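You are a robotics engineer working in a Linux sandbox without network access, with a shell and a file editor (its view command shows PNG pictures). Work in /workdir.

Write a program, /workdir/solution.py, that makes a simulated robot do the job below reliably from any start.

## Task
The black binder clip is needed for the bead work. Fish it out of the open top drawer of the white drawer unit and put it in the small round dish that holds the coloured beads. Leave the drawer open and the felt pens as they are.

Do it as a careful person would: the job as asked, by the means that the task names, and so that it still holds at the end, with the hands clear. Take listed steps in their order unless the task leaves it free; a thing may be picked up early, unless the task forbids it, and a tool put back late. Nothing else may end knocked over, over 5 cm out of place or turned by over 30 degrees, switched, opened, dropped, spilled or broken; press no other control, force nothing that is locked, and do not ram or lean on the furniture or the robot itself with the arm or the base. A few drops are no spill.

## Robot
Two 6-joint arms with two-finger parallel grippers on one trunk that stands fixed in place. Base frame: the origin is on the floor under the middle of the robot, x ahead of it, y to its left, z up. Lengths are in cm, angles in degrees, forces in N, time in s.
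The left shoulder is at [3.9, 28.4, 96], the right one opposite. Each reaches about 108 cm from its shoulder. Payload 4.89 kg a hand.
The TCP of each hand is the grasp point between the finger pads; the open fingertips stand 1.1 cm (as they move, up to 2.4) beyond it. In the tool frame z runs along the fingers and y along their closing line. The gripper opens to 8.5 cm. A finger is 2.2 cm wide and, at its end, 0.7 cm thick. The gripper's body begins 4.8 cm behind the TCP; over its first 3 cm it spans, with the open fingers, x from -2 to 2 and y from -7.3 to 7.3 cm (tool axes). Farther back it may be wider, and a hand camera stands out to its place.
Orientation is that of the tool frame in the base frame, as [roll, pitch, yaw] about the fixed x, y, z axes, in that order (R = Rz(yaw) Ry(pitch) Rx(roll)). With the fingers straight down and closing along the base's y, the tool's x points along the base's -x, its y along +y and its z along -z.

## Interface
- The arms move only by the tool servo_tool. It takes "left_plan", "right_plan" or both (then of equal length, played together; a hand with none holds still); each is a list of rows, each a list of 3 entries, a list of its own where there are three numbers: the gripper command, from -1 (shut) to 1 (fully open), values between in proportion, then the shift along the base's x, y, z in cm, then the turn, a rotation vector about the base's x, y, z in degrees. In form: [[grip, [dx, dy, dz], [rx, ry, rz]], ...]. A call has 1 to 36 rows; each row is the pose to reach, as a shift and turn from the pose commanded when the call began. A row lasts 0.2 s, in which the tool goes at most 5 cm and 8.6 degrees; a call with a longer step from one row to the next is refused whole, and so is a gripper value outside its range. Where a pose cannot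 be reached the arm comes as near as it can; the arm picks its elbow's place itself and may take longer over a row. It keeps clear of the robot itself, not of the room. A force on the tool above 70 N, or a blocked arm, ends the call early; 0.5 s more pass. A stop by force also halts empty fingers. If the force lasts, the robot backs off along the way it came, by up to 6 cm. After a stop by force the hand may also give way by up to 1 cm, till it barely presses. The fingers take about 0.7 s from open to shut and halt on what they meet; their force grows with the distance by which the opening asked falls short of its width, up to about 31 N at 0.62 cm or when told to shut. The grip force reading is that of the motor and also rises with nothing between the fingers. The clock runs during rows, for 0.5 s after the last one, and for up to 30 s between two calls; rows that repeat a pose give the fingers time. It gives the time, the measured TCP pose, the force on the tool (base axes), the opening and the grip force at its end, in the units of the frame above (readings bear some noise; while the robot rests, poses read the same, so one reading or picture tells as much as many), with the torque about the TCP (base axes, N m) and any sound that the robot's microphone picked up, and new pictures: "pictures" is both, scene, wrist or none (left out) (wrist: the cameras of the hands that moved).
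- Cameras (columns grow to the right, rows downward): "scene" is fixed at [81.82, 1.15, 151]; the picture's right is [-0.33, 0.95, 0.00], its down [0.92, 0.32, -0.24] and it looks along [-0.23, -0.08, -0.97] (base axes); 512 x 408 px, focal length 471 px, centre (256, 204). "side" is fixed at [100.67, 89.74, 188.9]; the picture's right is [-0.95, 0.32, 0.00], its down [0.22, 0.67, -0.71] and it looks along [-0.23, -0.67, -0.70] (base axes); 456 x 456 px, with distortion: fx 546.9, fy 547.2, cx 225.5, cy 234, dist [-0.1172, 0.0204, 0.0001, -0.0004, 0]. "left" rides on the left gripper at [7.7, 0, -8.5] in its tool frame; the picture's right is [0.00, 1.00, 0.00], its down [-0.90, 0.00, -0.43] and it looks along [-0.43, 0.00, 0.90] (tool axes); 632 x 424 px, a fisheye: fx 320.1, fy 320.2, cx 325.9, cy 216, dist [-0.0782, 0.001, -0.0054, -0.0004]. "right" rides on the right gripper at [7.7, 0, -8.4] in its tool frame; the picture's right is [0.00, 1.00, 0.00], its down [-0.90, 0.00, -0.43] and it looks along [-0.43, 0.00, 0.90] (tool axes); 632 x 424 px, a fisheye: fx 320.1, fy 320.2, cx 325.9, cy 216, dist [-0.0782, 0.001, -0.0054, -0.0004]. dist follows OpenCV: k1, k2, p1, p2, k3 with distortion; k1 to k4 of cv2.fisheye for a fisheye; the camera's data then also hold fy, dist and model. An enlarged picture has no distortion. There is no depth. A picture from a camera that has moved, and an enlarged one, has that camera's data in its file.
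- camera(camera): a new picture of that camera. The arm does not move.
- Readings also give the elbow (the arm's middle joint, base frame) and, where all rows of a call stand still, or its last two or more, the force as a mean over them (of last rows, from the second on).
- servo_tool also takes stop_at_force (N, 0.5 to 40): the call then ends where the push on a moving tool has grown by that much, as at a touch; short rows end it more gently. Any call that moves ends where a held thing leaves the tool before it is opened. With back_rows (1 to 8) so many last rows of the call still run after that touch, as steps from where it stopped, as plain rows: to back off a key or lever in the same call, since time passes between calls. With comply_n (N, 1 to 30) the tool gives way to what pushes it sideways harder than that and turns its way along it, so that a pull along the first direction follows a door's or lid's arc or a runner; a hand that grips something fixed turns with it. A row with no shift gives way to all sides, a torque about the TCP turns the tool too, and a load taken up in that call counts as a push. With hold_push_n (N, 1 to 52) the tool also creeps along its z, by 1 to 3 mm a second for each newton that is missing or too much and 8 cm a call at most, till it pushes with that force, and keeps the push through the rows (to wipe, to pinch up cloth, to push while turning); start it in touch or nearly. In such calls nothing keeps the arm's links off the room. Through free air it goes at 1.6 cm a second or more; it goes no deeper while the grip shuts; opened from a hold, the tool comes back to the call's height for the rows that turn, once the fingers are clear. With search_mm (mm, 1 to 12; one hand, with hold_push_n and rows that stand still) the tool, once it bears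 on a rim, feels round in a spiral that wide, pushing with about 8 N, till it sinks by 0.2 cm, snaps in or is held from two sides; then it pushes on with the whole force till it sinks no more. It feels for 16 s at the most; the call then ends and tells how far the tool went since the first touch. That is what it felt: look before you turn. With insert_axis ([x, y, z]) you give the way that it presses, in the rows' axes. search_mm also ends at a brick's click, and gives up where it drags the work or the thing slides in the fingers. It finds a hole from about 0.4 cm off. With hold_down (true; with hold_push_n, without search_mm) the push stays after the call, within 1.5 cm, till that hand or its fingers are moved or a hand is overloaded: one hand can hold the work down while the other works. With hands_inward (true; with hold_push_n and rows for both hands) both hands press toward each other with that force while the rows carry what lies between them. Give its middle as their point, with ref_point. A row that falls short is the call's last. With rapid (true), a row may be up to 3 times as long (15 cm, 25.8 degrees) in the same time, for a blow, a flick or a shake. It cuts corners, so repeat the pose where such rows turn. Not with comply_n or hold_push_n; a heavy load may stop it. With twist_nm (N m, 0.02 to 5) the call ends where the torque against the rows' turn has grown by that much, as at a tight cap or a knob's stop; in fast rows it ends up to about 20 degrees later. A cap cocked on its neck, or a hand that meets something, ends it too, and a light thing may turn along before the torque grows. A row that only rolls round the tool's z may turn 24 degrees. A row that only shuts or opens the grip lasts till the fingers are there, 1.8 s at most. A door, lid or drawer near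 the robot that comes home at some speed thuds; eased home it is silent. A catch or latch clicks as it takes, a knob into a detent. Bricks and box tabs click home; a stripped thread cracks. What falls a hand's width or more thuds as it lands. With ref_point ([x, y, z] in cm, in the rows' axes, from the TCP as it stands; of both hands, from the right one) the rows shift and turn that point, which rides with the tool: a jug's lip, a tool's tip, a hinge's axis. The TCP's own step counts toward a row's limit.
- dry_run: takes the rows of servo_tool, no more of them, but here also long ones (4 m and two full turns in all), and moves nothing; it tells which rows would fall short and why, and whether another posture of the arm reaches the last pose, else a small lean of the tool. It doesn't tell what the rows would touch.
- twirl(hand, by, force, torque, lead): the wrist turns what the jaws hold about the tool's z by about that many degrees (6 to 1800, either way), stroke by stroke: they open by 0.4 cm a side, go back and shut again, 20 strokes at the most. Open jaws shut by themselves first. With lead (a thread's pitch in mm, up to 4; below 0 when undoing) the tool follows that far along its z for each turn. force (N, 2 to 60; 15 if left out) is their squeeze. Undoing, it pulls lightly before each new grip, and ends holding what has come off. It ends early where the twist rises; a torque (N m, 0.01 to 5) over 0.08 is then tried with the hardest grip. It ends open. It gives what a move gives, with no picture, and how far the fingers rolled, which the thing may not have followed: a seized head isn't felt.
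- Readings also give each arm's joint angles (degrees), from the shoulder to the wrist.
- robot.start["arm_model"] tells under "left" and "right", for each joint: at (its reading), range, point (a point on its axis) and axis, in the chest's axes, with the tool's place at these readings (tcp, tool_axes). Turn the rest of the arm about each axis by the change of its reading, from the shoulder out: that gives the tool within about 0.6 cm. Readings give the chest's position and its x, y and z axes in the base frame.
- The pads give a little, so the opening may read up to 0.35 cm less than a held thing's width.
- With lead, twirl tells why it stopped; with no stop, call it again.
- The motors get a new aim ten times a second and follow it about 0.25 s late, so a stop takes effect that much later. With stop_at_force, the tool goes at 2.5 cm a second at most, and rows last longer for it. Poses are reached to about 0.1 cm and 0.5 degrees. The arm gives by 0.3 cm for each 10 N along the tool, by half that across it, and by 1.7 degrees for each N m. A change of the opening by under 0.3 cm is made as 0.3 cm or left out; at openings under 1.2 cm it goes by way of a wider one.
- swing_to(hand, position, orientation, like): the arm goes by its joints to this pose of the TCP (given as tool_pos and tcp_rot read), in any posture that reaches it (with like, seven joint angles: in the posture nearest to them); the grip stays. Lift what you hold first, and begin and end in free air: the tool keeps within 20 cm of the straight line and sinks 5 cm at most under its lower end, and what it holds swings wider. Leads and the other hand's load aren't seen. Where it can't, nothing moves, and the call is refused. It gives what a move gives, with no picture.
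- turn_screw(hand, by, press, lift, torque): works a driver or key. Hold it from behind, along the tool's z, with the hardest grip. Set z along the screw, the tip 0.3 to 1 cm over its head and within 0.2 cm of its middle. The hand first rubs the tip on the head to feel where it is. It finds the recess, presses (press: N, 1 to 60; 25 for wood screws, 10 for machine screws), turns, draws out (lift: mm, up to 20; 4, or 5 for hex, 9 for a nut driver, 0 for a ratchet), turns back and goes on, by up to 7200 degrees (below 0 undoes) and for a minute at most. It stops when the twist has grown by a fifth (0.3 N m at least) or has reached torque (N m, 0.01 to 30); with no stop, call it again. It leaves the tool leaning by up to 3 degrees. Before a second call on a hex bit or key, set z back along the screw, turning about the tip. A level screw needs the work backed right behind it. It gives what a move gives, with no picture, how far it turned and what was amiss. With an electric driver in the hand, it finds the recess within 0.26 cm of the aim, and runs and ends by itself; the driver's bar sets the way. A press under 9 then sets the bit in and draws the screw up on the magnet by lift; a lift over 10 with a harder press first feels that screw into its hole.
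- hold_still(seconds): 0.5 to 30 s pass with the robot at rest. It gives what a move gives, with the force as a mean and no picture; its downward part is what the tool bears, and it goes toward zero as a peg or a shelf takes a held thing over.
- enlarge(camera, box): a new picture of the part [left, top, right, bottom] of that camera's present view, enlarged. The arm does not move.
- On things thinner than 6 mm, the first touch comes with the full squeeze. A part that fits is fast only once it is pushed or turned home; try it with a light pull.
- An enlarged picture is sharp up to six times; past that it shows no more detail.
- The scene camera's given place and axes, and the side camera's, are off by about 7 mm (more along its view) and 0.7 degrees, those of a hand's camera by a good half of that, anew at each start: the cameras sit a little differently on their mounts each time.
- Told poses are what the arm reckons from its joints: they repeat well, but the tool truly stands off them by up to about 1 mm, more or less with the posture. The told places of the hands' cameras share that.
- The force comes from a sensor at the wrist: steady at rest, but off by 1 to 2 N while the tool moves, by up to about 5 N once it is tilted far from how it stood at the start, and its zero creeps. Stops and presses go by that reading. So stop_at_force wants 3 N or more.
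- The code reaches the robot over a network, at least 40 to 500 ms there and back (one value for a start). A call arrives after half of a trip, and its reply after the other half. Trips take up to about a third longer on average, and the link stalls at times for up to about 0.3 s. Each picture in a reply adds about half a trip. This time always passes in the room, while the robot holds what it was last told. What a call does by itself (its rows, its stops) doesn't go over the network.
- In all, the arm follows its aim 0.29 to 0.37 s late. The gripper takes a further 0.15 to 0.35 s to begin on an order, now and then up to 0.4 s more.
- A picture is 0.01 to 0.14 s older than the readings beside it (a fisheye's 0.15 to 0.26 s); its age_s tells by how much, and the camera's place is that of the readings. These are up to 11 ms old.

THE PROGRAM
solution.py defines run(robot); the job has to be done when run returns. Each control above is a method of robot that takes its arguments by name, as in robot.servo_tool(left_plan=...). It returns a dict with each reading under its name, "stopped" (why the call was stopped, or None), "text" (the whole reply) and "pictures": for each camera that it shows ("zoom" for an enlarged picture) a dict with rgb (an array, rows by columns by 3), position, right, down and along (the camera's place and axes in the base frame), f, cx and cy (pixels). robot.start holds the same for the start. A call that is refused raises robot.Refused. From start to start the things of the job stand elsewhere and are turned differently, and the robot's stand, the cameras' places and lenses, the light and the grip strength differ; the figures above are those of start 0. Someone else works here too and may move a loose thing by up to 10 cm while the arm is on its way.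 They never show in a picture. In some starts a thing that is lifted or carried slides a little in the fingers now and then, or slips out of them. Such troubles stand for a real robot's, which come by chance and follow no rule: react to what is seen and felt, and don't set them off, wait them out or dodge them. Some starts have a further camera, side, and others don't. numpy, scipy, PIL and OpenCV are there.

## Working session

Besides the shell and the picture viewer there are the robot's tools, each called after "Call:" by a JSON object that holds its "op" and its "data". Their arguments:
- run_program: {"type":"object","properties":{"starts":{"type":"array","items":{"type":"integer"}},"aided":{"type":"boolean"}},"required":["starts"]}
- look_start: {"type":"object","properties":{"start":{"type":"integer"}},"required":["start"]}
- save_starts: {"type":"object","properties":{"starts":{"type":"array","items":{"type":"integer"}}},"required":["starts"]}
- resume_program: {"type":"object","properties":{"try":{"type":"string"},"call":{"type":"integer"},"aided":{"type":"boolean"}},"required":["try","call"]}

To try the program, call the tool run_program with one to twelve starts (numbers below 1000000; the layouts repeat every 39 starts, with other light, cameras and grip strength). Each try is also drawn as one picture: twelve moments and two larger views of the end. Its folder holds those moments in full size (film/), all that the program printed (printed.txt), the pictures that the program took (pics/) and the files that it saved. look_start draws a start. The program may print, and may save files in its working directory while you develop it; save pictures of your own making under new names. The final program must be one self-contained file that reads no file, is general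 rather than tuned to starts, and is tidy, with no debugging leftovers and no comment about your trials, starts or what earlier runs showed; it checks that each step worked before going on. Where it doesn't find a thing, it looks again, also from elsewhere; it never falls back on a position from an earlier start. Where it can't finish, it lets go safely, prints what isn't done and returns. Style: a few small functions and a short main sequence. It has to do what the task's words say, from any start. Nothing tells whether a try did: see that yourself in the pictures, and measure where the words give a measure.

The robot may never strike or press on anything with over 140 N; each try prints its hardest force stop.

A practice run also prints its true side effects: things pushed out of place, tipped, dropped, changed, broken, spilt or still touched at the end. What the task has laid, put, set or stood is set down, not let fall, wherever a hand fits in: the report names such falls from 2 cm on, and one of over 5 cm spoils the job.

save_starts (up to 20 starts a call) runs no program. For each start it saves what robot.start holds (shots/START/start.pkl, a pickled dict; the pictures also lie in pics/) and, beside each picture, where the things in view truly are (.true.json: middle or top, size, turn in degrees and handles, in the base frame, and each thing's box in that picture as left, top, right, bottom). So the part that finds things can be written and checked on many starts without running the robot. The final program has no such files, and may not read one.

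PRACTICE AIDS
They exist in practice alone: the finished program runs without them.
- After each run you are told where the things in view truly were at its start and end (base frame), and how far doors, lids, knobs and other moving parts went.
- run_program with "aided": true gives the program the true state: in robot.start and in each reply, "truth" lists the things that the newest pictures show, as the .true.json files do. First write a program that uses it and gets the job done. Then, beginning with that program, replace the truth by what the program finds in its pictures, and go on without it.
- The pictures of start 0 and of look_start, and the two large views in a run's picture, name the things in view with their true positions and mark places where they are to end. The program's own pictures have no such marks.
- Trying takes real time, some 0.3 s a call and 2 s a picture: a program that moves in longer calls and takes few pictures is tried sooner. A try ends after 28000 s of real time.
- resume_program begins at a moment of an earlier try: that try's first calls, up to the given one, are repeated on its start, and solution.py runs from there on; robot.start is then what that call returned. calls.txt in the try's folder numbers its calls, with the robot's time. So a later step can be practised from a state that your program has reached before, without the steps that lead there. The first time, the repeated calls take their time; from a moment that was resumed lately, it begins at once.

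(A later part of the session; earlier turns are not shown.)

View /workdir/m.png

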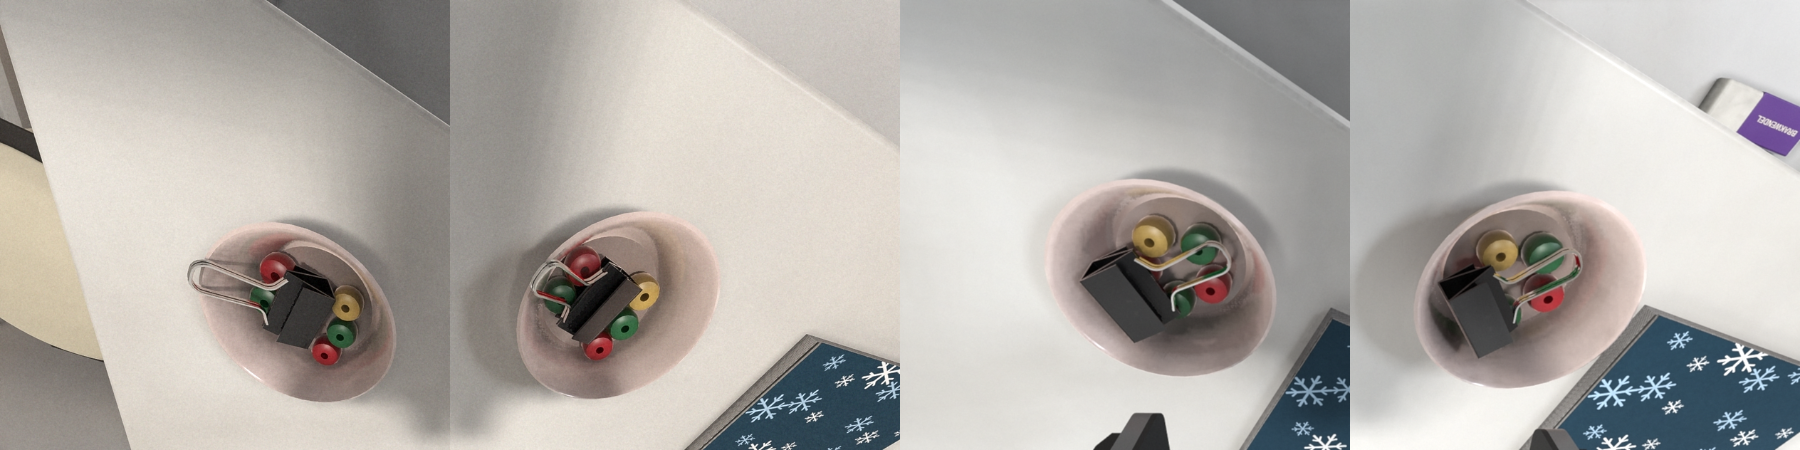

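Call:
{"op": "run_program", "data": {"starts": [426,427,428,429,430,431,432,433]}}

```text
start 426: the program ran to its end; ended at 148 s after 81 calls; force stops 0; side effects: none; picture: runs/033_start426/film.png
truly, at the start (base frame, cm): binder clip middle [66.0, -1.5, 49.9], turned 24.0 degrees; bead dish top [95.5, -12.6, 60.4], turned -170.0 degrees; pink felt pen middle [57.8, 10.3, 49.5], turned -168.0 degrees; orange felt pen middle [60.8, 10.3, 49.5], turned -168.0 degrees; purple felt pen middle [63.8, 10.3, 49.5], turned -168.0 degrees; teal felt pen middle [66.8, 10.3, 49.5], turned -168.0 degrees; brown felt pen middle [69.8, 10.3, 49.5], turned -168.0 degrees; pink felt pen cap middle [57.9, 5.5, 49.5], turned -170.0 degrees; orange felt pen cap middle [60.9, 5.5, 49.5], turned -170.0 degrees; wooden bead middle [94.0, -12.9, 61.0], turned -170.0 degrees; wooden bead middle [95.3, -14.2, 61.0], turned -170.0 degrees; purple felt pen cap middle [63.9, 5.5, 49.5], turned -170.0 degrees; teal felt pen cap middle [66.9, 5.5, 49.5], turned -170.0 degrees; bead dish middle [95.5, -12.6, 61.6], turned -170.0 degrees; wooden bead middle [94.8, -11.2, 61.0], turned -170.0 degrees; top drawer unit drawer middle [70.8, 5.0, 50.3], slid to 30.0 (shut 0.0, open 45.5)
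truly, at the end (base frame, cm): binder clip middle [95.0, -12.5, 62.3], turned 69.0 degrees; bead dish top [95.5, -12.6, 60.4], turned -170.0 degrees; wooden bead middle [96.9, -13.3, 61.0], turned -170.0 degrees; wooden bead middle [95.3, -14.2, 61.0], turned -170.0 degrees; bead dish middle [95.5, -12.6, 61.6], turned -170.0 degrees; wooden bead middle [96.6, -11.5, 61.0], turned -170.0 degrees; wooden bead middle [94.0, -12.9, 61.0], turned -170.0 degrees; wooden bead middle [94.8, -11.2, 61.0], turned -170.0 degrees; brown washi tape middle [124.0, -4.0, 60.7], turned -31.0 degrees; white washi tape middle [122.0, 3.0, 60.7], turned -50.0 degrees; cover of the winter sticker book middle [98.0, 14.0, 61.0], turned to -0.0 degrees (shut 0.0, open 183.0); winter sticker book middle [98.0, 14.0, 60.5], turned -86.0 degrees; scrap of backing paper middle [76.0, 72.0, 75.1], its own corners [[74.4, 74.5, 75.2], [73.1, 72.7, 75.2], [77.6, 69.5, 75.3], [78.9, 71.3, 75.3]], 100% lying open
truly, parts that move: top drawer unit drawer slides from 0 (shut) to 455 (open) mm: 300 at the start, 300 to 300 on the way, 300 at the end; cover of the winter sticker book turns from 0 (shut) to 183 (open) degrees: -0 at the start, -0 to -0 on the way, -0 at the end; middle drawer unit drawer slides from 0 (shut) to 455 (open) mm: 0 at the start, 0 to 0 on the way, 0 at the end; pedal bin lid turns from 0 (shut) to 94 (open) degrees: -0 at the start, -0 to -0 on the way, -0 at the end
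Setback: the fingers did not get hold of the clip.

start 427: the program ran to its end; ended at 78 s after 54 calls; force stops 0; side effects: none; picture: runs/033_start427/film.png
truly, at the start (base frame, cm): binder clip middle [60.4, -6.9, 49.9], turned -163.0 degrees; bead dish top [86.2, -11.1, 60.4], turned -121.0 degrees; orange felt pen middle [60.8, 10.3, 49.5], turned -168.0 degrees; purple felt pen middle [63.8, 10.3, 49.5], turned -168.0 degrees; pink felt pen middle [57.8, 10.3, 49.5], turned -168.0 degrees; teal felt pen middle [66.8, 10.3, 49.5], turned -168.0 degrees; orange felt pen cap middle [60.9, 5.5, 49.5], turned -170.0 degrees; purple felt pen cap middle [63.9, 5.5, 49.5], turned -170.0 degrees; brown felt pen middle [69.8, 10.3, 49.5], turned -168.0 degrees; pink felt pen cap middle [57.9, 5.5, 49.5], turned -170.0 degrees; top drawer unit drawer middle [70.8, 5.0, 50.3], slid to 30.0 (shut 0.0, open 45.5); teal felt pen cap middle [66.9, 5.5, 49.5], turned -170.0 degrees; brown felt pen cap middle [69.9, 5.5, 49.5], turned -170.0 degrees; wooden bead middle [84.7, -10.8, 61.0], turned -121.0 degrees; wooden bead middle [86.1, -9.6, 61.0], turned -121.0 degrees; bead dish middle [86.2, -11.1, 61.6], turned -121.0 degrees
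truly, at the end (base frame, cm): binder clip middle [86.2, -11.2, 62.3], turned -168.0 degrees; bead dish top [86.2, -11.2, 60.4], turned -121.0 degrees; wooden bead middle [87.2, -12.3, 61.0], turned -121.0 degrees; bead dish middle [86.2, -11.2, 61.6], turned -121.0 degrees; wooden bead middle [87.6, -10.6, 61.0], turned -121.0 degrees; wooden bead middle [85.4, -12.5, 61.0], turned -121.0 degrees; wooden bead middle [86.0, -9.5, 61.1], turned -121.0 degrees; wooden bead middle [84.7, -10.8, 61.0], turned -121.0 degrees; cover of the winter sticker book middle [98.0, 14.0, 61.0], turned to -0.0 degrees (shut 0.0, open 183.0); winter sticker book middle [98.0, 14.0, 60.5], turned -86.0 degrees; brown washi tape middle [124.0, -4.0, 60.7], turned -31.0 degrees; white washi tape middle [122.0, 3.0, 60.7], turned -50.0 degrees; top drawer unit drawer middle [70.8, 5.0, 50.3], slid to 30.0 (shut 0.0, open 45.5); brown felt pen cap middle [69.9, 5.5, 49.5], turned -170.0 degrees; teal felt pen cap middle [66.9, 5.5, 49.5], turned -170.0 degrees; scrap of backing paper middle [76.0, 72.0, 75.1], its own corners [[74.4, 74.5, 75.2], [73.1, 72.7, 75.2], [77.6, 69.5, 75.3], [78.9, 71.3, 75.3]], 100% lying open
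truly, parts that move: top drawer unit drawer slides from 0 (shut) to 455 (open) mm: 300 at the start, 300 to 300 on the way, 300 at the end; cover of the winter sticker book turns from 0 (shut) to 183 (open) degrees: -0 at the start, -0 to -0 on the way, -0 at the end

start 428: the program ran to its end; ended at 78 s after 54 calls; force stops 0; side effects: none; picture: runs/033_start428/film.png
truly, at the start (base frame, cm): binder clip middle [65.1, -10.8, 49.9], turned -102.0 degrees; bead dish top [90.0, -12.9, 60.4], turned -19.0 degrees; eraser middle [90.0, 39.0, 75.6], turned -60.0 degrees; teal felt pen middle [66.8, 5.3, 49.5], turned -168.0 degrees; brown felt pen middle [69.8, 5.3, 49.5], turned -168.0 degrees; purple felt pen middle [63.8, 5.3, 49.5], turned -168.0 degrees; orange felt pen middle [60.8, 5.3, 49.5], turned -168.0 degrees; pink felt pen middle [57.8, 5.3, 49.5], turned -168.0 degrees; top drawer unit drawer middle [70.8, 0.0, 50.3], slid to 30.0 (shut 0.0, open 45.5); teal felt pen cap middle [66.9, 0.5, 49.5], turned -170.0 degrees; cover of the winter sticker book middle [98.0, 9.0, 61.0], turned to -0.0 degrees (shut 0.0, open 183.0); brown felt pen cap middle [69.9, 0.5, 49.5], turned -170.0 degrees; purple felt pen cap middle [63.9, 0.5, 49.5], turned -170.0 degrees; winter sticker book middle [98.0, 9.0, 60.5], turned -86.0 degrees; sticky notes middle [101.0, 38.0, 75.5], turned -82.0 degrees; orange felt pen cap middle [60.9, 0.5, 49.5], turned -170.0 degrees
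truly, at the end (base frame, cm): binder clip middle [90.0, -13.1, 62.3], turned -103.0 degrees; bead dish top [90.0, -12.9, 60.4], turned -20.0 degrees; wooden bead middle [91.5, -13.4, 61.0], turned -19.0 degrees; wooden bead middle [90.0, -14.4, 61.0], turned -20.0 degrees; bead dish middle [90.0, -12.9, 61.6], turned -20.0 degrees; wooden bead middle [90.9, -11.7, 61.0], turned -20.0 degrees; wooden bead middle [88.4, -13.3, 61.1], turned -19.0 degrees; wooden bead middle [89.1, -11.6, 61.0], turned -19.0 degrees; cover of the winter sticker book middle [98.0, 9.0, 61.0], turned to -0.0 degrees (shut 0.0, open 183.0); winter sticker book middle [98.0, 9.0, 60.5], turned -86.0 degrees; brown washi tape middle [124.0, -9.0, 60.7], turned -31.0 degrees; white washi tape middle [122.0, -2.0, 60.7], turned -50.0 degrees; orange washi tape middle [124.0, 5.0, 60.7], turned -43.0 degrees; top drawer unit drawer middle [70.8, 0.0, 50.3], slid to 30.0 (shut 0.0, open 45.5); brown felt pen cap middle [69.9, 0.5, 49.5], turned -170.0 degrees; scrap of backing paper middle [76.0, 67.0, 75.1], its own corners [[74.4, 69.5, 75.2], [73.1, 67.7, 75.2], [77.6, 64.5, 75.3], [78.9, 66.3, 75.3]], 100% lying open
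truly, parts that move: top drawer unit drawer slides from 0 (shut) to 455 (open) mm: 300 at the start, 300 to 300 on the way, 300 at the end; cover of the winter sticker book turns from 0 (shut) to 183 (open) degrees: -0 at the start, -0 to -0 on the way, -0 at the end

start 429: the program ran to its end; ended at 96 s after 68 calls; force stops 0; side effects: none; picture: runs/033_start429/film.png
truly, at the start (base frame, cm): binder clip middle [65.2, -8.3, 49.9], turned 129.0 degrees; bead dish top [90.9, -9.4, 60.4], turned -84.0 degrees; eraser middle [90.0, 44.0, 75.6], turned -60.0 degrees; pink felt pen middle [57.8, 10.3, 49.5], turned -168.0 degrees; orange felt pen middle [60.8, 10.3, 49.5], turned -168.0 degrees; purple felt pen middle [63.8, 10.3, 49.5], turned -168.0 degrees; teal felt pen middle [66.8, 10.3, 49.5], turned -168.0 degrees; brown felt pen middle [69.8, 10.3, 49.5], turned -168.0 degrees; pink felt pen cap middle [57.9, 5.5, 49.5], turned -170.0 degrees; orange felt pen cap middle [60.9, 5.5, 49.5], turned -170.0 degrees; purple felt pen cap middle [63.9, 5.5, 49.5], turned -170.0 degrees; teal felt pen cap middle [66.9, 5.5, 49.5], turned -170.0 degrees
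truly, at the end (base frame, cm): binder clip middle [90.7, -9.1, 62.3], turned 99.0 degrees; bead dish top [90.9, -9.4, 60.4], turned -84.0 degrees; wooden bead middle [92.5, -9.6, 61.0], turned -86.0 degrees; wooden bead middle [91.1, -10.9, 61.0], turned -84.0 degrees; bead dish middle [90.9, -9.4, 61.6], turned -84.0 degrees; wooden bead middle [91.7, -8.1, 61.0], turned -84.0 degrees; wooden bead middle [89.5, -10.0, 61.0], turned -84.0 degrees; wooden bead middle [89.9, -8.2, 61.0], turned -84.0 degrees; cover of the winter sticker book middle [98.0, 14.0, 61.0], turned to -0.0 degrees (shut 0.0, open 183.0); winter sticker book middle [98.0, 14.0, 60.5], turned -86.0 degrees; brown washi tape middle [124.0, -4.0, 60.7], turned -31.0 degrees; white washi tape middle [122.0, 3.0, 60.7], turned -50.0 degrees; orange washi tape middle [124.0, 10.0, 60.7], turned -43.0 degrees; purple washi tape middle [122.0, 17.0, 60.7], turned -87.0 degrees; scrap of backing paper middle [76.0, 72.0, 75.1], its own corners [[74.4, 74.5, 75.2], [73.1, 72.7, 75.2], [77.6, 69.5, 75.3], [78.9, 71.3, 75.3]], 100% lying open; top drawer unit drawer middle [70.8, 5.0, 50.3], slid to 30.0 (shut 0.0, open 45.5)
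truly, parts that move: top drawer unit drawer slides from 0 (shut) to 455 (open) mm: 300 at the start, 300 to 300 on the way, 300 at the end; cover of the winter sticker book turns from 0 (shut) to 183 (open) degrees: -0 at the start, -0 to -0 on the way, -0 at the end
Setback: the clip is no longer where it was seen.

start 430: the program ran to its end; ended at 86 s after 54 calls; force stops 0; side effects: none; picture: runs/033_start430/film.png
truly, at the start (base frame, cm): binder clip middle [76.2, 3.0, 49.9], turned 165.0 degrees; bead dish top [100.5, -12.6, 60.4], turned -3.0 degrees; orange felt pen middle [60.8, 10.3, 49.5], turned -168.0 degrees; pink felt pen middle [57.8, 10.3, 49.5], turned -168.0 degrees; purple felt pen middle [63.8, 10.3, 49.5], turned -168.0 degrees; teal felt pen middle [66.8, 10.3, 49.5], turned -168.0 degrees; brown felt pen middle [69.8, 10.3, 49.5], turned -168.0 degrees; orange felt pen cap middle [60.9, 5.5, 49.5], turned -170.0 degrees; pink felt pen cap middle [57.9, 5.5, 49.5], turned -170.0 degrees; purple felt pen cap middle [63.9, 5.5, 49.5], turned -170.0 degrees; teal felt pen cap middle [66.9, 5.5, 49.5], turned -170.0 degrees; top drawer unit drawer middle [70.8, 5.0, 50.3], slid to 30.0 (shut 0.0, open 45.5); eraser middle [90.0, 44.0, 75.6], turned -60.0 degrees; brown felt pen cap middle [69.9, 5.5, 49.5], turned -170.0 degrees
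truly, at the end (base frame, cm): binder clip middle [100.5, -12.7, 62.3], turned 29.0 degrees; bead dish top [100.5, -12.6, 60.4], turned -3.0 degrees; wooden bead middle [101.1, -13.9, 61.0], turned -3.0 degrees; bead dish middle [100.5, -12.6, 61.6], turned -3.0 degrees; wooden bead middle [99.1, -13.5, 61.0], turned -4.0 degrees; wooden bead middle [102.1, -12.6, 61.0], turned -3.0 degrees; wooden bead middle [99.3, -11.6, 61.0], turned -3.0 degrees; wooden bead middle [101.1, -11.2, 61.0], turned -3.0 degrees; brown washi tape middle [124.0, -4.0, 60.7], turned -31.0 degrees; white washi tape middle [122.0, 3.0, 60.7], turned -50.0 degrees; cover of the winter sticker book middle [98.0, 14.0, 61.0], turned to -0.0 degrees (shut 0.0, open 183.0); winter sticker book middle [98.0, 14.0, 60.5], turned -86.0 degrees; orange washi tape middle [124.0, 10.0, 60.7], turned -43.0 degrees; scrap of backing paper middle [76.0, 72.0, 75.1], its own corners [[74.4, 74.5, 75.2], [73.1, 72.7, 75.2], [77.6, 69.5, 75.3], [78.9, 71.3, 75.3]], 100% lying open
truly, parts that move: top drawer unit drawer slides from 0 (shut) to 455 (open) mm: 300 at the start, 300 to 300 on the way, 300 at the end; cover of the winter sticker book turns from 0 (shut) to 183 (open) degrees: -0 at the start, -0 to -0 on the way, -0 at the end; middle drawer unit drawer slides from 0 (shut) to 455 (open) mm: 0 at the start, 0 to 0 on the way, 0 at the end; pedal bin lid turns from 0 (shut) to 94 (open) degrees: -0 at the start, -0 to -0 on the way, -0 at the end

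start 431: the program ran to its end; ended at 103 s after 74 calls; force stops 0; side effects: none; picture: runs/033_start431/film.png
truly, at the start (base frame, cm): binder clip middle [65.5, -3.7, 49.9], turned 87.0 degrees; bead dish top [87.0, -7.7, 60.4], turned -166.0 degrees; eraser middle [90.0, 44.0, 75.6], turned -60.0 degrees; sticky notes middle [101.0, 43.0, 75.5], turned -82.0 degrees; cover of the winter sticker book middle [98.0, 14.0, 61.0], turned to -0.0 degrees (shut 0.0, open 183.0); winter sticker book middle [98.0, 14.0, 60.5], turned -86.0 degrees; brown felt pen middle [69.8, 10.3, 49.5], turned -168.0 degrees; teal felt pen middle [66.8, 10.3, 49.5], turned -168.0 degrees; wooden bead middle [86.2, -6.4, 61.0], turned -166.0 degrees; purple felt pen middle [63.8, 10.3, 49.5], turned -168.0 degrees; wooden bead middle [88.0, -6.5, 61.0], turned -166.0 degrees; top drawer unit drawer middle [70.8, 5.0, 50.3], slid to 30.0 (shut 0.0, open 45.5); wooden bead middle [85.5, -8.1, 61.0], turned -166.0 degrees; bead dish middle [87.0, -7.7, 61.6], turned -166.0 degrees; orange felt pen middle [60.8, 10.3, 49.5], turned -168.0 degrees; brown felt pen cap middle [69.9, 5.5, 49.5], turned -170.0 degrees
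truly, at the end (base frame, cm): binder clip middle [86.7, -7.8, 62.3], turned 93.0 degrees; bead dish top [87.0, -7.7, 60.4], turned -166.0 degrees; wooden bead middle [88.5, -8.3, 61.0], turned -166.0 degrees; wooden bead middle [86.9, -9.2, 61.0], turned -166.0 degrees; bead dish middle [87.0, -7.7, 61.6], turned -166.0 degrees; wooden bead middle [88.0, -6.5, 61.0], turned -166.0 degrees; wooden bead middle [85.5, -8.1, 61.0], turned -166.0 degrees; wooden bead middle [86.2, -6.4, 61.0], turned -166.0 degrees; cover of the winter sticker book middle [98.0, 14.0, 61.0], turned to -0.0 degrees (shut 0.0, open 183.0); winter sticker book middle [98.0, 14.0, 60.5], turned -86.0 degrees; brown washi tape middle [124.0, -4.0, 60.7], turned -31.0 degrees; white washi tape middle [122.0, 3.0, 60.7], turned -50.0 degrees; top drawer unit drawer middle [70.8, 5.0, 50.3], slid to 30.0 (shut 0.0, open 45.5); brown felt pen cap middle [69.9, 5.5, 49.5], turned -170.0 degrees; teal felt pen cap middle [66.9, 5.5, 49.5], turned -170.0 degrees; orange washi tape middle [124.0, 10.0, 60.7], turned -43.0 degrees
truly, parts that move: cover of the winter sticker book turns from 0 (shut) to 183 (open) degrees: -0 at the start, -0 to -0 on the way, -0 at the end; top drawer unit drawer slides from 0 (shut) to 455 (open) mm: 300 at the start, 300 to 300 on the way, 300 at the end
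Setback: the fingers did not get hold of the clip.

start 432: the program ran to its end; ended at 167 s after 87 calls; force stops 0; side effects: none; picture: runs/033_start432/film.png
truly, at the start (base frame, cm): binder clip middle [45.7, -58.1, 49.9], turned 82.0 degrees; bead dish top [68.9, -84.6, 60.4], turned 40.0 degrees; cover of the winter sticker book middle [75.7, -55.8, 61.0], turned to -0.0 degrees (shut 0.0, open 183.0); winter sticker book middle [75.7, -55.8, 60.5], turned -131.0 degrees; wooden bead middle [68.3, -83.1, 61.0], turned 40.0 degrees; wooden bead middle [67.3, -84.7, 61.0], turned 40.0 degrees; bead dish middle [68.9, -84.6, 61.6], turned 40.0 degrees; wooden bead middle [70.1, -83.6, 61.0], turned 40.0 degrees; top drawer unit drawer middle [50.1, -43.0, 50.3], slid to 30.0 (shut 0.0, open 45.5); wooden bead middle [68.5, -86.1, 61.0], turned 40.0 degrees; wooden bead middle [70.2, -85.4, 61.0], turned 40.0 degrees; brown felt pen cap middle [49.8, -42.0, 49.5], turned 145.0 degrees
truly, at the end (base frame, cm): binder clip middle [69.0, -84.6, 62.3], turned 84.0 degrees; bead dish top [68.9, -84.6, 60.4], turned 40.0 degrees; eraser middle [91.2, -29.0, 75.6], turned -105.0 degrees; cover of the winter sticker book middle [75.7, -55.8, 61.0], turned to -0.0 degrees (shut 0.0, open 183.0); winter sticker book middle [75.7, -55.8, 60.5], turned -131.0 degrees; brown felt pen middle [53.2, -38.6, 49.5], turned 147.0 degrees; teal felt pen middle [51.0, -36.5, 49.5], turned 147.0 degrees; purple felt pen middle [48.9, -34.4, 49.5], turned 147.0 degrees; top drawer unit drawer middle [50.1, -43.0, 50.3], slid to 29.92 (shut 0.0, open 45.5); sticky notes middle [98.3, -37.5, 75.5], turned -127.0 degrees; orange felt pen middle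 [46.8, -32.2, 49.5], turned 147.0 degrees; brown felt pen cap middle [49.8, -42.1, 49.5], turned 145.0 degrees; teal felt pen cap middle [47.7, -39.9, 49.5], turned 145.0 degrees; pink felt pen middle [44.7, -30.1, 49.5], turned 147.0 degrees; purple felt pen cap middle [45.6, -37.8, 49.5], turned 145.0 degrees; orange felt pen cap middle [43.5, -35.7, 49.5], turned 145.0 degrees
truly, parts that move: cover of the winter sticker book turns from 0 (shut) to 183 (open) degrees: -0 at the start, -0 to -0 on the way, -0 at the end; top drawer unit drawer slides from 0 (shut) to 455 (open) mm: 300 at the start, 299.2 to 418.1 on the way, 299.2 at the end; middle drawer unit drawer slides from 0 (shut) to 455 (open) mm: 0 at the start, 0 to 0 on the way, 0 at the end; pedal bin lid turns from 0 (shut) to 94 (open) degrees: -0 at the start, -0 to -0 on the way, -0 at the end

start 433: the program ran to its end; ended at 72 s after 60 calls; force stops 0; side effects: none; picture: runs/033_start433/film.png
truly, at the start (base frame, cm): binder clip middle [56.4, -3.9, 49.9], turned -90.0 degrees; bead dish top [87.2, -10.0, 60.4], turned -124.0 degrees; eraser middle [90.0, 44.0, 75.6], turned -60.0 degrees; cover of the winter sticker book middle [98.0, 14.0, 61.0], turned to -0.0 degrees (shut 0.0, open 183.0); brown felt pen middle [69.8, 10.3, 49.5], turned -168.0 degrees; teal felt pen middle [66.8, 10.3, 49.5], turned -168.0 degrees; winter sticker book middle [98.0, 14.0, 60.5], turned -86.0 degrees; purple felt pen middle [63.8, 10.3, 49.5], turned -168.0 degrees; orange felt pen middle [60.8, 10.3, 49.5], turned -168.0 degrees; top drawer unit drawer middle [70.8, 5.0, 50.3], slid to 30.0 (shut 0.0, open 45.5); sticky notes middle [101.0, 43.0, 75.5],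 turned -82.0 degrees; pink felt pen middle [57.8, 10.3, 49.5], turned -168.0 degrees; brown felt pen cap middle [69.9, 5.5, 49.5], turned -170.0 degrees; teal felt pen cap middle [66.9, 5.5, 49.5], turned -170.0 degrees; purple felt pen cap middle [63.9, 5.5, 49.5], turned -170.0 degrees; wooden bead middle [87.2, -8.5, 61.0], turned -124.0 degrees
truly, at the end (base frame, cm): binder clip middle [87.2, -10.2, 62.3], turned -87.0 degrees; bead dish top [87.2, -10.0, 60.4], turned -124.0 degrees; wooden bead middle [88.1, -11.2, 61.0], turned -124.0 degrees; bead dish middle [87.2, -10.0, 61.6], turned -124.0 degrees; wooden bead middle [88.7, -9.5, 61.0], turned -124.0 degrees; wooden bead middle [86.3, -11.3, 61.0], turned -124.0 degrees; wooden bead middle [87.2, -8.5, 61.0], turned -124.0 degrees; wooden bead middle [85.7, -9.6, 61.0], turned -124.0 degrees; cover of the winter sticker book middle [98.0, 14.0, 61.0], turned to -0.0 degrees (shut 0.0, open 183.0); winter sticker book middle [98.0, 14.0, 60.5], turned -86.0 degrees; brown washi tape middle [124.0, -4.0, 60.7], turned -31.0 degrees; white washi tape middle [122.0, 3.0, 60.7], turned -50.0 degrees; top drawer unit drawer middle [70.8, 5.0, 50.3], slid to 30.0 (shut 0.0, open 45.5); brown felt pen cap middle [69.9, 5.5, 49.5], turned -170.0 degrees; scrap of backing paper middle [76.0, 72.0, 75.1], its own corners [[74.4, 74.5, 75.2], [73.1, 72.7, 75.2], [77.6, 69.5, 75.3], [78.9, 71.3, 75.3]], 100% lying open; teal felt pen cap middle [66.9, 5.5, 49.5], turned -170.0 degrees
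truly, parts that move: cover of the winter sticker book turns from 0 (shut) to 183 (open) degrees: -0 at the start, -0 to -0 on the way, -0 at the end; top drawer unit drawer slides from 0 (shut) to 455 (open) mm: 300 at the start, 300 to 300 on the way, 300 at the end
```

Call:
{"op": "run_program", "data": {"starts": [434,435,436,437,438,439,440]}}

```text
start 434: the program ran to its end; ended at 244 s after 154 calls; force stops 0; side effects: none; picture: runs/034_start434/film.png
truly, at the start (base frame, cm): binder clip middle [77.3, -8.3, 49.9], turned -143.0 degrees; bead dish top [94.5, -8.2, 60.4], turned 153.0 degrees; eraser middle [95.0, 44.0, 75.6], turned -60.0 degrees; pink felt pen middle [62.8, 10.3, 49.5], turned -168.0 degrees; orange felt pen middle [65.8, 10.3, 49.5], turned -168.0 degrees; purple felt pen middle [68.8, 10.3, 49.5], turned -168.0 degrees; teal felt pen middle [71.8, 10.3, 49.5], turned -168.0 degrees; pink felt pen cap middle [62.9, 5.5, 49.5], turned -170.0 degrees; brown felt pen middle [74.8, 10.3, 49.5], turned -168.0 degrees
truly, at the end (base frame, cm): binder clip middle [77.3, -8.3, 49.9], turned -143.0 degrees; bead dish top [94.5, -8.2, 60.4], turned 153.0 degrees; wooden bead middle [93.1, -7.5, 61.0], turned 153.0 degrees; top drawer unit drawer middle [75.8, 5.0, 50.3], slid to 30.0 (shut 0.0, open 45.5); wooden bead middle [93.4, -9.3, 61.0], turned 153.0 degrees; teal felt pen cap middle [71.9, 5.5, 49.5], turned -170.0 degrees; purple felt pen cap middle [68.9, 5.5, 49.5], turned -170.0 degrees; wooden bead middle [94.7, -6.7, 61.0], turned 153.0 degrees; brown felt pen cap middle [74.9, 5.5, 49.5], turned -170.0 degrees; bead dish middle [94.5, -8.2, 61.6], turned 153.0 degrees; orange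 felt pen cap middle [65.9, 5.5, 49.5], turned -170.0 degrees; pink felt pen cap middle [62.9, 5.5, 49.5], turned -170.0 degrees; wooden bead middle [95.2, -9.6, 61.0], turned 153.0 degrees; wooden bead middle [96.0, -8.0, 61.0], turned 153.0 degrees; teal felt pen middle [71.8, 10.3, 49.5], turned -168.0 degrees; purple felt pen middle [68.8, 10.3, 49.5], turned -168.0 degrees
truly, parts that move: top drawer unit drawer slides from 0 (shut) to 455 (open) mm: 300 at the start, 300 to 300 on the way, 300 at the end; cover of the winter sticker book turns from 0 (shut) to 183 (open) degrees: -0 at the start, -0 to -0 on the way, -0 at the end
Setback: the clip is no longer where it was seen.
Setback: the clip is no longer where it was seen.
Setback: the clip is no longer where it was seen.
Setback: the clip is no longer where it was seen.
Setback: the clip is no longer where it was seen.
Setback: the clip is no longer where it was seen.
Setback: the clip is no longer where it was seen.
Setback: the clip is no longer where it was seen.
Setback: the clip is no longer where it was seen.
Setback: the clip is no longer where it was seen.
Not done: the clip was not seen to lie in the dish.

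start 435: the program ran to its end; ended at 71 s after 54 calls; force stops 0; side effects: none; picture: runs/034_start435/film.png
truly, at the start (base frame, cm): binder clip middle [64.2, -1.6, 49.9], turned 125.0 degrees; bead dish top [84.5, -3.2, 60.4], turned -95.0 degrees; eraser middle [90.0, 44.0, 75.6], turned -60.0 degrees; wooden bead middle [84.4, -4.8, 61.0], turned -95.0 degrees; wooden bead middle [83.0, -3.6, 61.0], turned -95.0 degrees; bead dish middle [84.5, -3.2, 61.6], turned -95.0 degrees; wooden bead middle [85.9, -3.8, 61.0], turned -95.0 degrees; wooden bead middle [83.7, -1.9, 61.0], turned -95.0 degrees; sticky notes middle [101.0, 43.0, 75.5], turned -82.0 degrees; wooden bead middle [85.5, -2.0, 61.0], turned -95.0 degrees; teal felt pen middle [66.8, 10.3, 49.5], turned -168.0 degrees; purple felt pen middle [63.8, 10.3, 49.5], turned -168.0 degrees; brown felt pen middle [69.8, 10.3, 49.5], turned -168.0 degrees; orange felt pen middle [60.8, 10.3, 49.5], turned -168.0 degrees; pink felt pen middle [57.8, 10.3, 49.5], turned -168.0 degrees
truly, at the end (base frame, cm): binder clip middle [84.2, -3.5, 62.3], turned 126.0 degrees; bead dish top [84.5, -3.2, 60.4], turned -95.0 degrees; wooden bead middle [85.9, -3.8, 61.0], turned -95.0 degrees; wooden bead middle [84.4, -4.8, 61.0], turned -95.0 degrees; bead dish middle [84.5, -3.2, 61.6], turned -95.0 degrees; wooden bead middle [85.5, -2.0, 61.0], turned -95.0 degrees; wooden bead middle [83.0, -3.6, 61.0], turned -95.0 degrees; wooden bead middle [83.7, -1.9, 61.0], turned -95.0 degrees; cover of the winter sticker book middle [98.0, 14.0, 61.0], turned to -0.0 degrees (shut 0.0, open 183.0); winter sticker book middle [98.0, 14.0, 60.5], turned -86.0 degrees; top drawer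 unit drawer middle [70.8, 5.0, 50.3], slid to 30.0 (shut 0.0, open 45.5); brown felt pen cap middle [69.9, 5.5, 49.5], turned -170.0 degrees; white washi tape middle [122.0, 3.0, 60.7], turned -50.0 degrees; brown washi tape middle [124.0, -4.0, 60.7], turned -31.0 degrees; teal felt pen cap middle [66.9, 5.5, 49.5], turned -170.0 degrees; brown felt pen middle [69.8, 10.3, 49.5], turned -168.0 degrees
truly, parts that move: top drawer unit drawer slides from 0 (shut) to 455 (open) mm: 300 at the start, 300 to 300 on the way, 300 at the end; cover of the winter sticker book turns from 0 (shut) to 183 (open) degrees: -0 at the start, -0 to -0 on the way, -0 at the end

start 436: the program ran to its end; ended at 102 s after 60 calls; force stops 0; side effects: none; picture: runs/034_start436/film.png
truly, at the start (base frame, cm): binder clip middle [64.9, -5.5, 49.9], turned -49.0 degrees; bead dish top [89.8, -6.1, 60.4], turned 125.0 degrees; eraser middle [95.0, 44.0, 75.6], turned -60.0 degrees; teal felt pen middle [71.8, 10.3, 49.5], turned -168.0 degrees; purple felt pen middle [68.8, 10.3, 49.5], turned -168.0 degrees; brown felt pen middle [74.8, 10.3, 49.5], turned -168.0 degrees; orange felt pen middle [65.8, 10.3, 49.5], turned -168.0 degrees; pink felt pen middle [62.8, 10.3, 49.5], turned -168.0 degrees; top drawer unit drawer middle [75.8, 5.0, 50.3], slid to 30.0 (shut 0.0, open 45.5); wooden bead middle [88.9, -4.9, 61.0], turned 125.0 degrees; teal felt pen cap middle [71.9, 5.5, 49.5], turned -170.0 degrees; purple felt pen cap middle [68.9, 5.5, 49.5], turned -170.0 degrees; brown felt pen cap middle [74.9, 5.5, 49.5], turned -170.0 degrees; wooden bead middle [88.3, -6.6, 61.0], turned 125.0 degrees; wooden bead middle [90.7, -4.9, 61.0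], turned 125.0 degrees; orange felt pen cap middle [65.9, 5.5, 49.5], turned -170.0 degrees
truly, at the end (base frame, cm): binder clip middle [89.8, -6.1, 62.3], turned 33.0 degrees; bead dish top [89.8, -6.1, 60.4], turned 125.0 degrees; wooden bead middle [91.3, -6.6, 61.0], turned 125.0 degrees; wooden bead middle [89.8, -7.7, 61.0], turned 125.0 degrees; bead dish middle [89.8, -6.1, 61.6], turned 125.0 degrees; wooden bead middle [90.7, -4.9, 61.0], turned 125.0 degrees; wooden bead middle [88.3, -6.6, 61.0], turned 125.0 degrees; wooden bead middle [88.9, -4.9, 61.0], turned 125.0 degrees; cover of the winter sticker book middle [103.0, 14.0, 61.0], turned to -0.0 degrees (shut 0.0, open 183.0); winter sticker book middle [103.0, 14.0, 60.5], turned -86.0 degrees; brown washi tape middle [129.0, -4.0, 60.7], turned -31.0 degrees; white washi tape middle [127.0, 3.0, 60.7], turned -50.0 degrees; top drawer unit drawer middle [75.8, 5.0, 50.3], slid to 30.0 (shut 0.0, open 45.5); brown felt pen cap middle [74.9, 5.5, 49.5], turned -170.0 degrees; teal felt pen cap middle [71.9, 5.5, 49.5], turned -170.0 degrees; orange washi tape middle [129.0, 10.0, 60.7], turned -43.0 degrees
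truly, parts that move: top drawer unit drawer slides from 0 (shut) to 455 (open) mm: 300 at the start, 300 to 300 on the way, 300 at the end; cover of the winter sticker book turns from 0 (shut) to 183 (open) degrees: -0 at the start, -0 to -0 on the way, -0 at the end

start 437: the program ran to its end; ended at 78 s after 53 calls; force stops 0; side effects: none; picture: runs/034_start437/film.png
truly, at the start (base frame, cm): binder clip middle [76.1, -3.5, 49.9], turned -22.0 degrees; bead dish top [89.1, -3.7, 60.4], turned -47.0 degrees; eraser middle [90.0, 44.0, 75.6], turned -60.0 degrees; orange felt pen middle [60.8, 10.3, 49.5], turned -168.0 degrees; pink felt pen middle [57.8, 10.3, 49.5], turned -168.0 degrees; purple felt pen middle [63.8, 10.3, 49.5], turned -168.0 degrees; teal felt pen middle [66.8, 10.3, 49.5], turned -168.0 degrees; brown felt pen middle [69.8, 10.3, 49.5], turned -168.0 degrees; orange felt pen cap middle [60.9, 5.5, 49.5], turned -170.0 degrees; pink felt pen cap middle [57.9, 5.5, 49.5], turned -170.0 degrees; purple felt pen cap middle [63.9, 5.5, 49.5], turned -170.0 degrees; teal felt pen cap middle [66.9, 5.5, 49.5], turned -170.0 degrees; top drawer unit drawer middle [70.8, 5.0, 50.3], slid to 30.0 (shut 0.0, open 45.5); brown felt pen cap middle [69.9, 5.5, 49.5], turned -170.0 degrees
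truly, at the end (base frame, cm): binder clip middle [88.9, -3.6, 62.3], turned -54.0 degrees; bead dish top [89.1, -3.7, 60.4], turned -47.0 degrees; wooden bead middle [90.2, -4.8, 61.0], turned -47.0 degrees; bead dish middle [89.1, -3.7, 61.6], turned -47.0 degrees; wooden bead middle [88.4, -5.0, 61.0], turned -47.0 degrees; wooden bead middle [90.5, -3.1, 61.0], turned -47.0 degrees; wooden bead middle [87.6, -3.4, 61.0], turned -47.0 degrees; wooden bead middle [88.9, -2.2, 61.0], turned -47.0 degrees; cover of the winter sticker book middle [98.0, 14.0, 61.0], turned to -0.0 degrees (shut 0.0, open 183.0); winter sticker book middle [98.0, 14.0, 60.5], turned -86.0 degrees; white washi tape middle [122.0, 3.0, 60.7], turned -50.0 degrees; brown washi tape middle [124.0, -4.0, 60.7], turned -31.0 degrees; top drawer unit drawer middle [70.8, 5.0, 50.3], slid to 30.0 (shut 0.0, open 45.5); brown felt pen cap middle [69.9, 5.5, 49.5], turned -170.0 degrees; orange washi tape middle [124.0, 10.0, 60.7], turned -43.0 degrees; teal felt pen cap middle [66.9, 5.5, 49.5], turned -170.0 degrees
truly, parts that move: top drawer unit drawer slides from 0 (shut) to 455 (open) mm: 300 at the start, 300 to 300 on the way, 300 at the end; cover of the winter sticker book turns from 0 (shut) to 183 (open) degrees: -0 at the start, -0 to -0 on the way, -0 at the end

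start 438: the program ran to its end; ended at 94 s after 54 calls; force stops 0; side effects: none; picture: runs/034_start438/film.png
truly, at the start (base frame, cm): binder clip middle [68.9, -9.5, 49.9], turned -158.0 degrees; bead dish top [80.9, -12.7, 60.4], turned 28.0 degrees; eraser middle [85.0, 39.0, 75.6], turned -60.0 degrees; wooden bead middle [80.2, -14.1, 61.0], turned 28.0 degrees; brown felt pen middle [64.8, 5.3, 49.5], turned -168.0 degrees; wooden bead middle [79.4, -12.5, 61.0], turned 28.0 degrees; teal felt pen middle [61.8, 5.3, 49.5], turned -168.0 degrees; cover of the winter sticker book middle [93.0, 9.0, 61.0], turned to -0.0 degrees (shut 0.0, open 183.0); wooden bead middle [82.0, -13.8, 61.0], turned 28.0 degrees; bead dish middle [80.9, -12.7, 61.6], turned 28.0 degrees; purple felt pen middle [58.8, 5.3, 49.5], turned -168.0 degrees; winter sticker book middle [93.0, 9.0, 60.5], turned -86.0 degrees; wooden bead middle [80.6, -11.2, 61.0], turned 28.0 degrees; top drawer unit drawer middle [65.8, 0.0, 50.3], slid to 30.0 (shut 0.0, open 45.5); orange felt pen middle [55.8, 5.3, 49.5], turned -168.0 degrees; wooden bead middle [82.3, -12.0, 61.0], turned 28.0 degrees
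truly, at the end (base frame, cm): binder clip middle [80.8, -12.6, 62.3], turned -144.0 degrees; bead dish top [80.9, -12.7, 60.4], turned 28.0 degrees; wooden bead middle [82.0, -13.8, 61.0], turned 28.0 degrees; wooden bead middle [82.3, -12.0, 61.0], turned 28.0 degrees; bead dish middle [80.9, -12.7, 61.6], turned 28.0 degrees; wooden bead middle [80.2, -14.1, 61.0], turned 28.0 degrees; wooden bead middle [80.6, -11.2, 61.0], turned 28.0 degrees; wooden bead middle [79.4, -12.5, 61.0], turned 28.0 degrees; cover of the winter sticker book middle [93.0, 9.0, 61.0], turned to -0.0 degrees (shut 0.0, open 183.0); winter sticker book middle [93.0, 9.0, 60.5], turned -86.0 degrees; brown washi tape middle [119.0, -9.0, 60.7], turned -31.0 degrees; white washi tape middle [117.0, -2.0, 60.7], turned -50.0 degrees; orange washi tape middle [119.0, 5.0, 60.7], turned -43.0 degrees; top drawer unit drawer middle [65.8, 0.0, 50.3], slid to 30.0 (shut 0.0, open 45.5); brown felt pen cap middle [64.9, 0.5, 49.5], turned -170.0 degrees; purple washi tape middle [117.0, 12.0, 60.7], turned -87.0 degrees
truly, parts that move: cover of the winter sticker book turns from 0 (shut) to 183 (open) degrees: -0 at the start, -0 to -0 on the way, -0 at the end; top drawer unit drawer slides from 0 (shut) to 455 (open) mm: 300 at the start, 300 to 300 on the way, 300 at the end

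start 439: the program ran to its end; ended at 119 s after 74 calls; force stops 0; side effects: none; picture: runs/034_start439/film.png
truly, at the start (base frame, cm): binder clip middle [77.5, 0.7, 49.9], turned -116.0 degrees; bead dish top [86.2, 0.3, 60.4], turned -13.0 degrees; eraser middle [90.0, 44.0, 75.6], turned -60.0 degrees; sticky notes middle [101.0, 43.0, 75.5], turned -82.0 degrees; wooden bead middle [85.2, 1.4, 61.0], turned -13.0 degrees; wooden bead middle [84.8, -0.3, 61.0], turned -13.0 degrees; wooden bead middle [86.4, -1.3, 61.0], turned -13.0 degrees; wooden bead middle [87.0, 1.6, 61.0], turned -13.0 degrees; brown felt pen middle [69.8, 10.3, 49.5], turned -168.0 degrees; teal felt pen middle [66.8, 10.3, 49.5], turned -168.0 degrees; bead dish middle [86.2, 0.3, 61.6], turned -13.0 degrees; purple felt pen middle [63.8, 10.3, 49.5], turned -168.0 degrees; cover of the winter sticker book middle [98.0, 14.0, 61.0], turned to -0.0 degrees (shut 0.0, open 183.0); wooden bead middle [87.7, -0.1, 61.0], turned -13.0 degrees; orange felt pen middle [60.8, 10.3, 49.5], turned -168.0 degrees; winter sticker book middle [98.0, 14.0, 60.5], turned -86.0 degrees
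truly, at the end (base frame, cm): binder clip middle [86.4, -0.1, 62.3], turned -131.0 degrees; bead dish top [86.2, 0.3, 60.4], turned -13.0 degrees; wooden bead middle [87.7, -0.1, 61.0], turned -13.0 degrees; wooden bead middle [86.3, -1.3, 61.0], turned -13.0 degrees; bead dish middle [86.2, 0.3, 61.6], turned -13.0 degrees; wooden bead middle [87.0, 1.6, 61.0], turned -13.0 degrees; wooden bead middle [84.8, -0.3, 61.0], turned -13.0 degrees; wooden bead middle [85.2, 1.4, 61.0], turned -13.0 degrees; cover of the winter sticker book middle [98.0, 14.0, 61.0], turned to -0.0 degrees (shut 0.0, open 183.0); winter sticker book middle [98.0, 14.0, 60.5], turned -86.0 degrees; white washi tape middle [122.0, 3.0, 60.7], turned -50.0 degrees; brown washi tape middle [124.0, -4.0, 60.7], turned -31.0 degrees; top drawer unit drawer middle [70.8, 5.0, 50.3], slid to 30.0 (shut 0.0, open 45.5); orange washi tape middle [124.0, 10.0, 60.7], turned -43.0 degrees; brown felt pen cap middle [69.9, 5.5, 49.5], turned -170.0 degrees; purple washi tape middle [122.0, 17.0, 60.7], turned -87.0 degrees
truly, parts that move: cover of the winter sticker book turns from 0 (shut) to 183 (open) degrees: -0 at the start, -0 to -0 on the way, -0 at the end; top drawer unit drawer slides from 0 (shut) to 455 (open) mm: 300 at the start, 300 to 300 on the way, 300 at the end
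Setback: the fingers did not get hold of the clip.

start 440: the program ran to its end; ended at 130 s after 95 calls; force stops 0; side effects: none; picture: runs/034_start440/film.png
truly, at the start (base frame, cm): binder clip middle [68.5, -12.1, 49.9], turned -147.0 degrees; bead dish top [89.8, -7.7, 60.4], turned 147.0 degrees; eraser middle [90.0, 39.0, 75.6], turned -60.0 degrees; teal felt pen middle [66.8, 5.3, 49.5], turned -168.0 degrees; brown felt pen middle [69.8, 5.3, 49.5], turned -168.0 degrees; purple felt pen middle [63.8, 5.3, 49.5], turned -168.0 degrees; orange felt pen middle [60.8, 5.3, 49.5], turned -168.0 degrees; wooden bead middle [88.5, -6.9, 61.0], turned 147.0 degrees; top drawer unit drawer middle [70.8, 0.0, 50.3], slid to 30.0 (shut 0.0, open 45.5); pink felt pen middle [57.8, 5.3, 49.5], turned -168.0 degrees; wooden bead middle [90.2, -6.2, 61.0], turned 147.0 degrees; teal felt pen cap middle [66.9, 0.5, 49.5], turned -170.0 degrees; brown felt pen cap middle [69.9, 0.5, 49.5], turned -170.0 degrees; purple felt pen cap middle [63.9, 0.5, 49.5], turned -170.0 degrees; cover of the winter sticker book middle [98.0, 9.0, 61.0], turned to -0.0 degrees (shut 0.0, open 183.0); bead dish middle [89.8, -7.7, 61.6], turned 147.0 degrees
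truly, at the end (base frame, cm): binder clip middle [89.6, -8.0, 62.3], turned -163.0 degrees; bead dish top [89.8, -7.7, 60.4], turned 147.0 degrees; wooden bead middle [91.3, -7.6, 61.0], turned 147.0 degrees; wooden bead middle [90.4, -9.2, 61.0], turned 147.0 degrees; bead dish middle [89.8, -7.7, 61.6], turned 147.0 degrees; wooden bead middle [90.2, -6.1, 61.1], turned 148.0 degrees; wooden bead middle [88.6, -8.7, 61.0], turned 147.0 degrees; wooden bead middle [88.5, -6.8, 61.1], turned 148.0 degrees; cover of the winter sticker book middle [98.0, 9.0, 61.0], turned to -0.0 degrees (shut 0.0, open 183.0); winter sticker book middle [98.0, 9.0, 60.5], turned -86.0 degrees; white washi tape middle [122.0, -2.0, 60.7], turned -50.0 degrees; brown washi tape middle [124.0, -9.0, 60.7], turned -31.0 degrees; orange washi tape middle [124.0, 5.0, 60.7], turned -43.0 degrees; purple washi tape middle [122.0, 12.0, 60.7], turned -87.0 degrees; top drawer unit drawer middle [70.8, 0.0, 50.3], slid to 29.98 (shut 0.0, open 45.5); brown felt pen cap middle [69.9, 0.5, 49.5], turned -170.0 degrees
truly, parts that move: top drawer unit drawer slides from 0 (shut) to 455 (open) mm: 300 at the start, 299.8 to 300 on the way, 299.8 at the end; cover of the winter sticker book turns from 0 (shut) to 183 (open) degrees: -0 at the start, -0 to -0 on the way, -0 at the end
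Setback: the fingers did not get hold of the clip.
Setback: stopped in row 5 (right hand): the held thing left the tool; the commanded pose is now the measured one.
```

```bash
cd /workdir; ls runs/034_start434/pics | grep png | head -24 | tr '\n' ' '; python - <<'EOF'
import glob,cv2,numpy as np,os
z=sorted(glob.glob('runs/034_start434/pics/*zoom*.png'))[:8]
ims=[cv2.resize(cv2.imread(f),(450,450)) for f in z]
if os.path.exists('m.png'): os.remove('m.png')
cv2.imwrite('m.png',np.vstack([np.hstack(ims[:4]),np.hstack(ims[4:])]))
EOF
cat sol.py dbg.py > solution.py
```

```text
000_left.png 000_right.png 000_scene.png 000_side.png 002_scene.png 003_right.png 004_left.png 005_side.png 012_right.png 013_right.png 014_right.png 015_scene.png 018_right.png 019_zoom.png 023_right.png 024_zoom.png 029_right.png 030_zoom.png 035_right.png 036_zoom.png 040_right.png 041_zoom.png 047_right.png 048_zoom.png 
```

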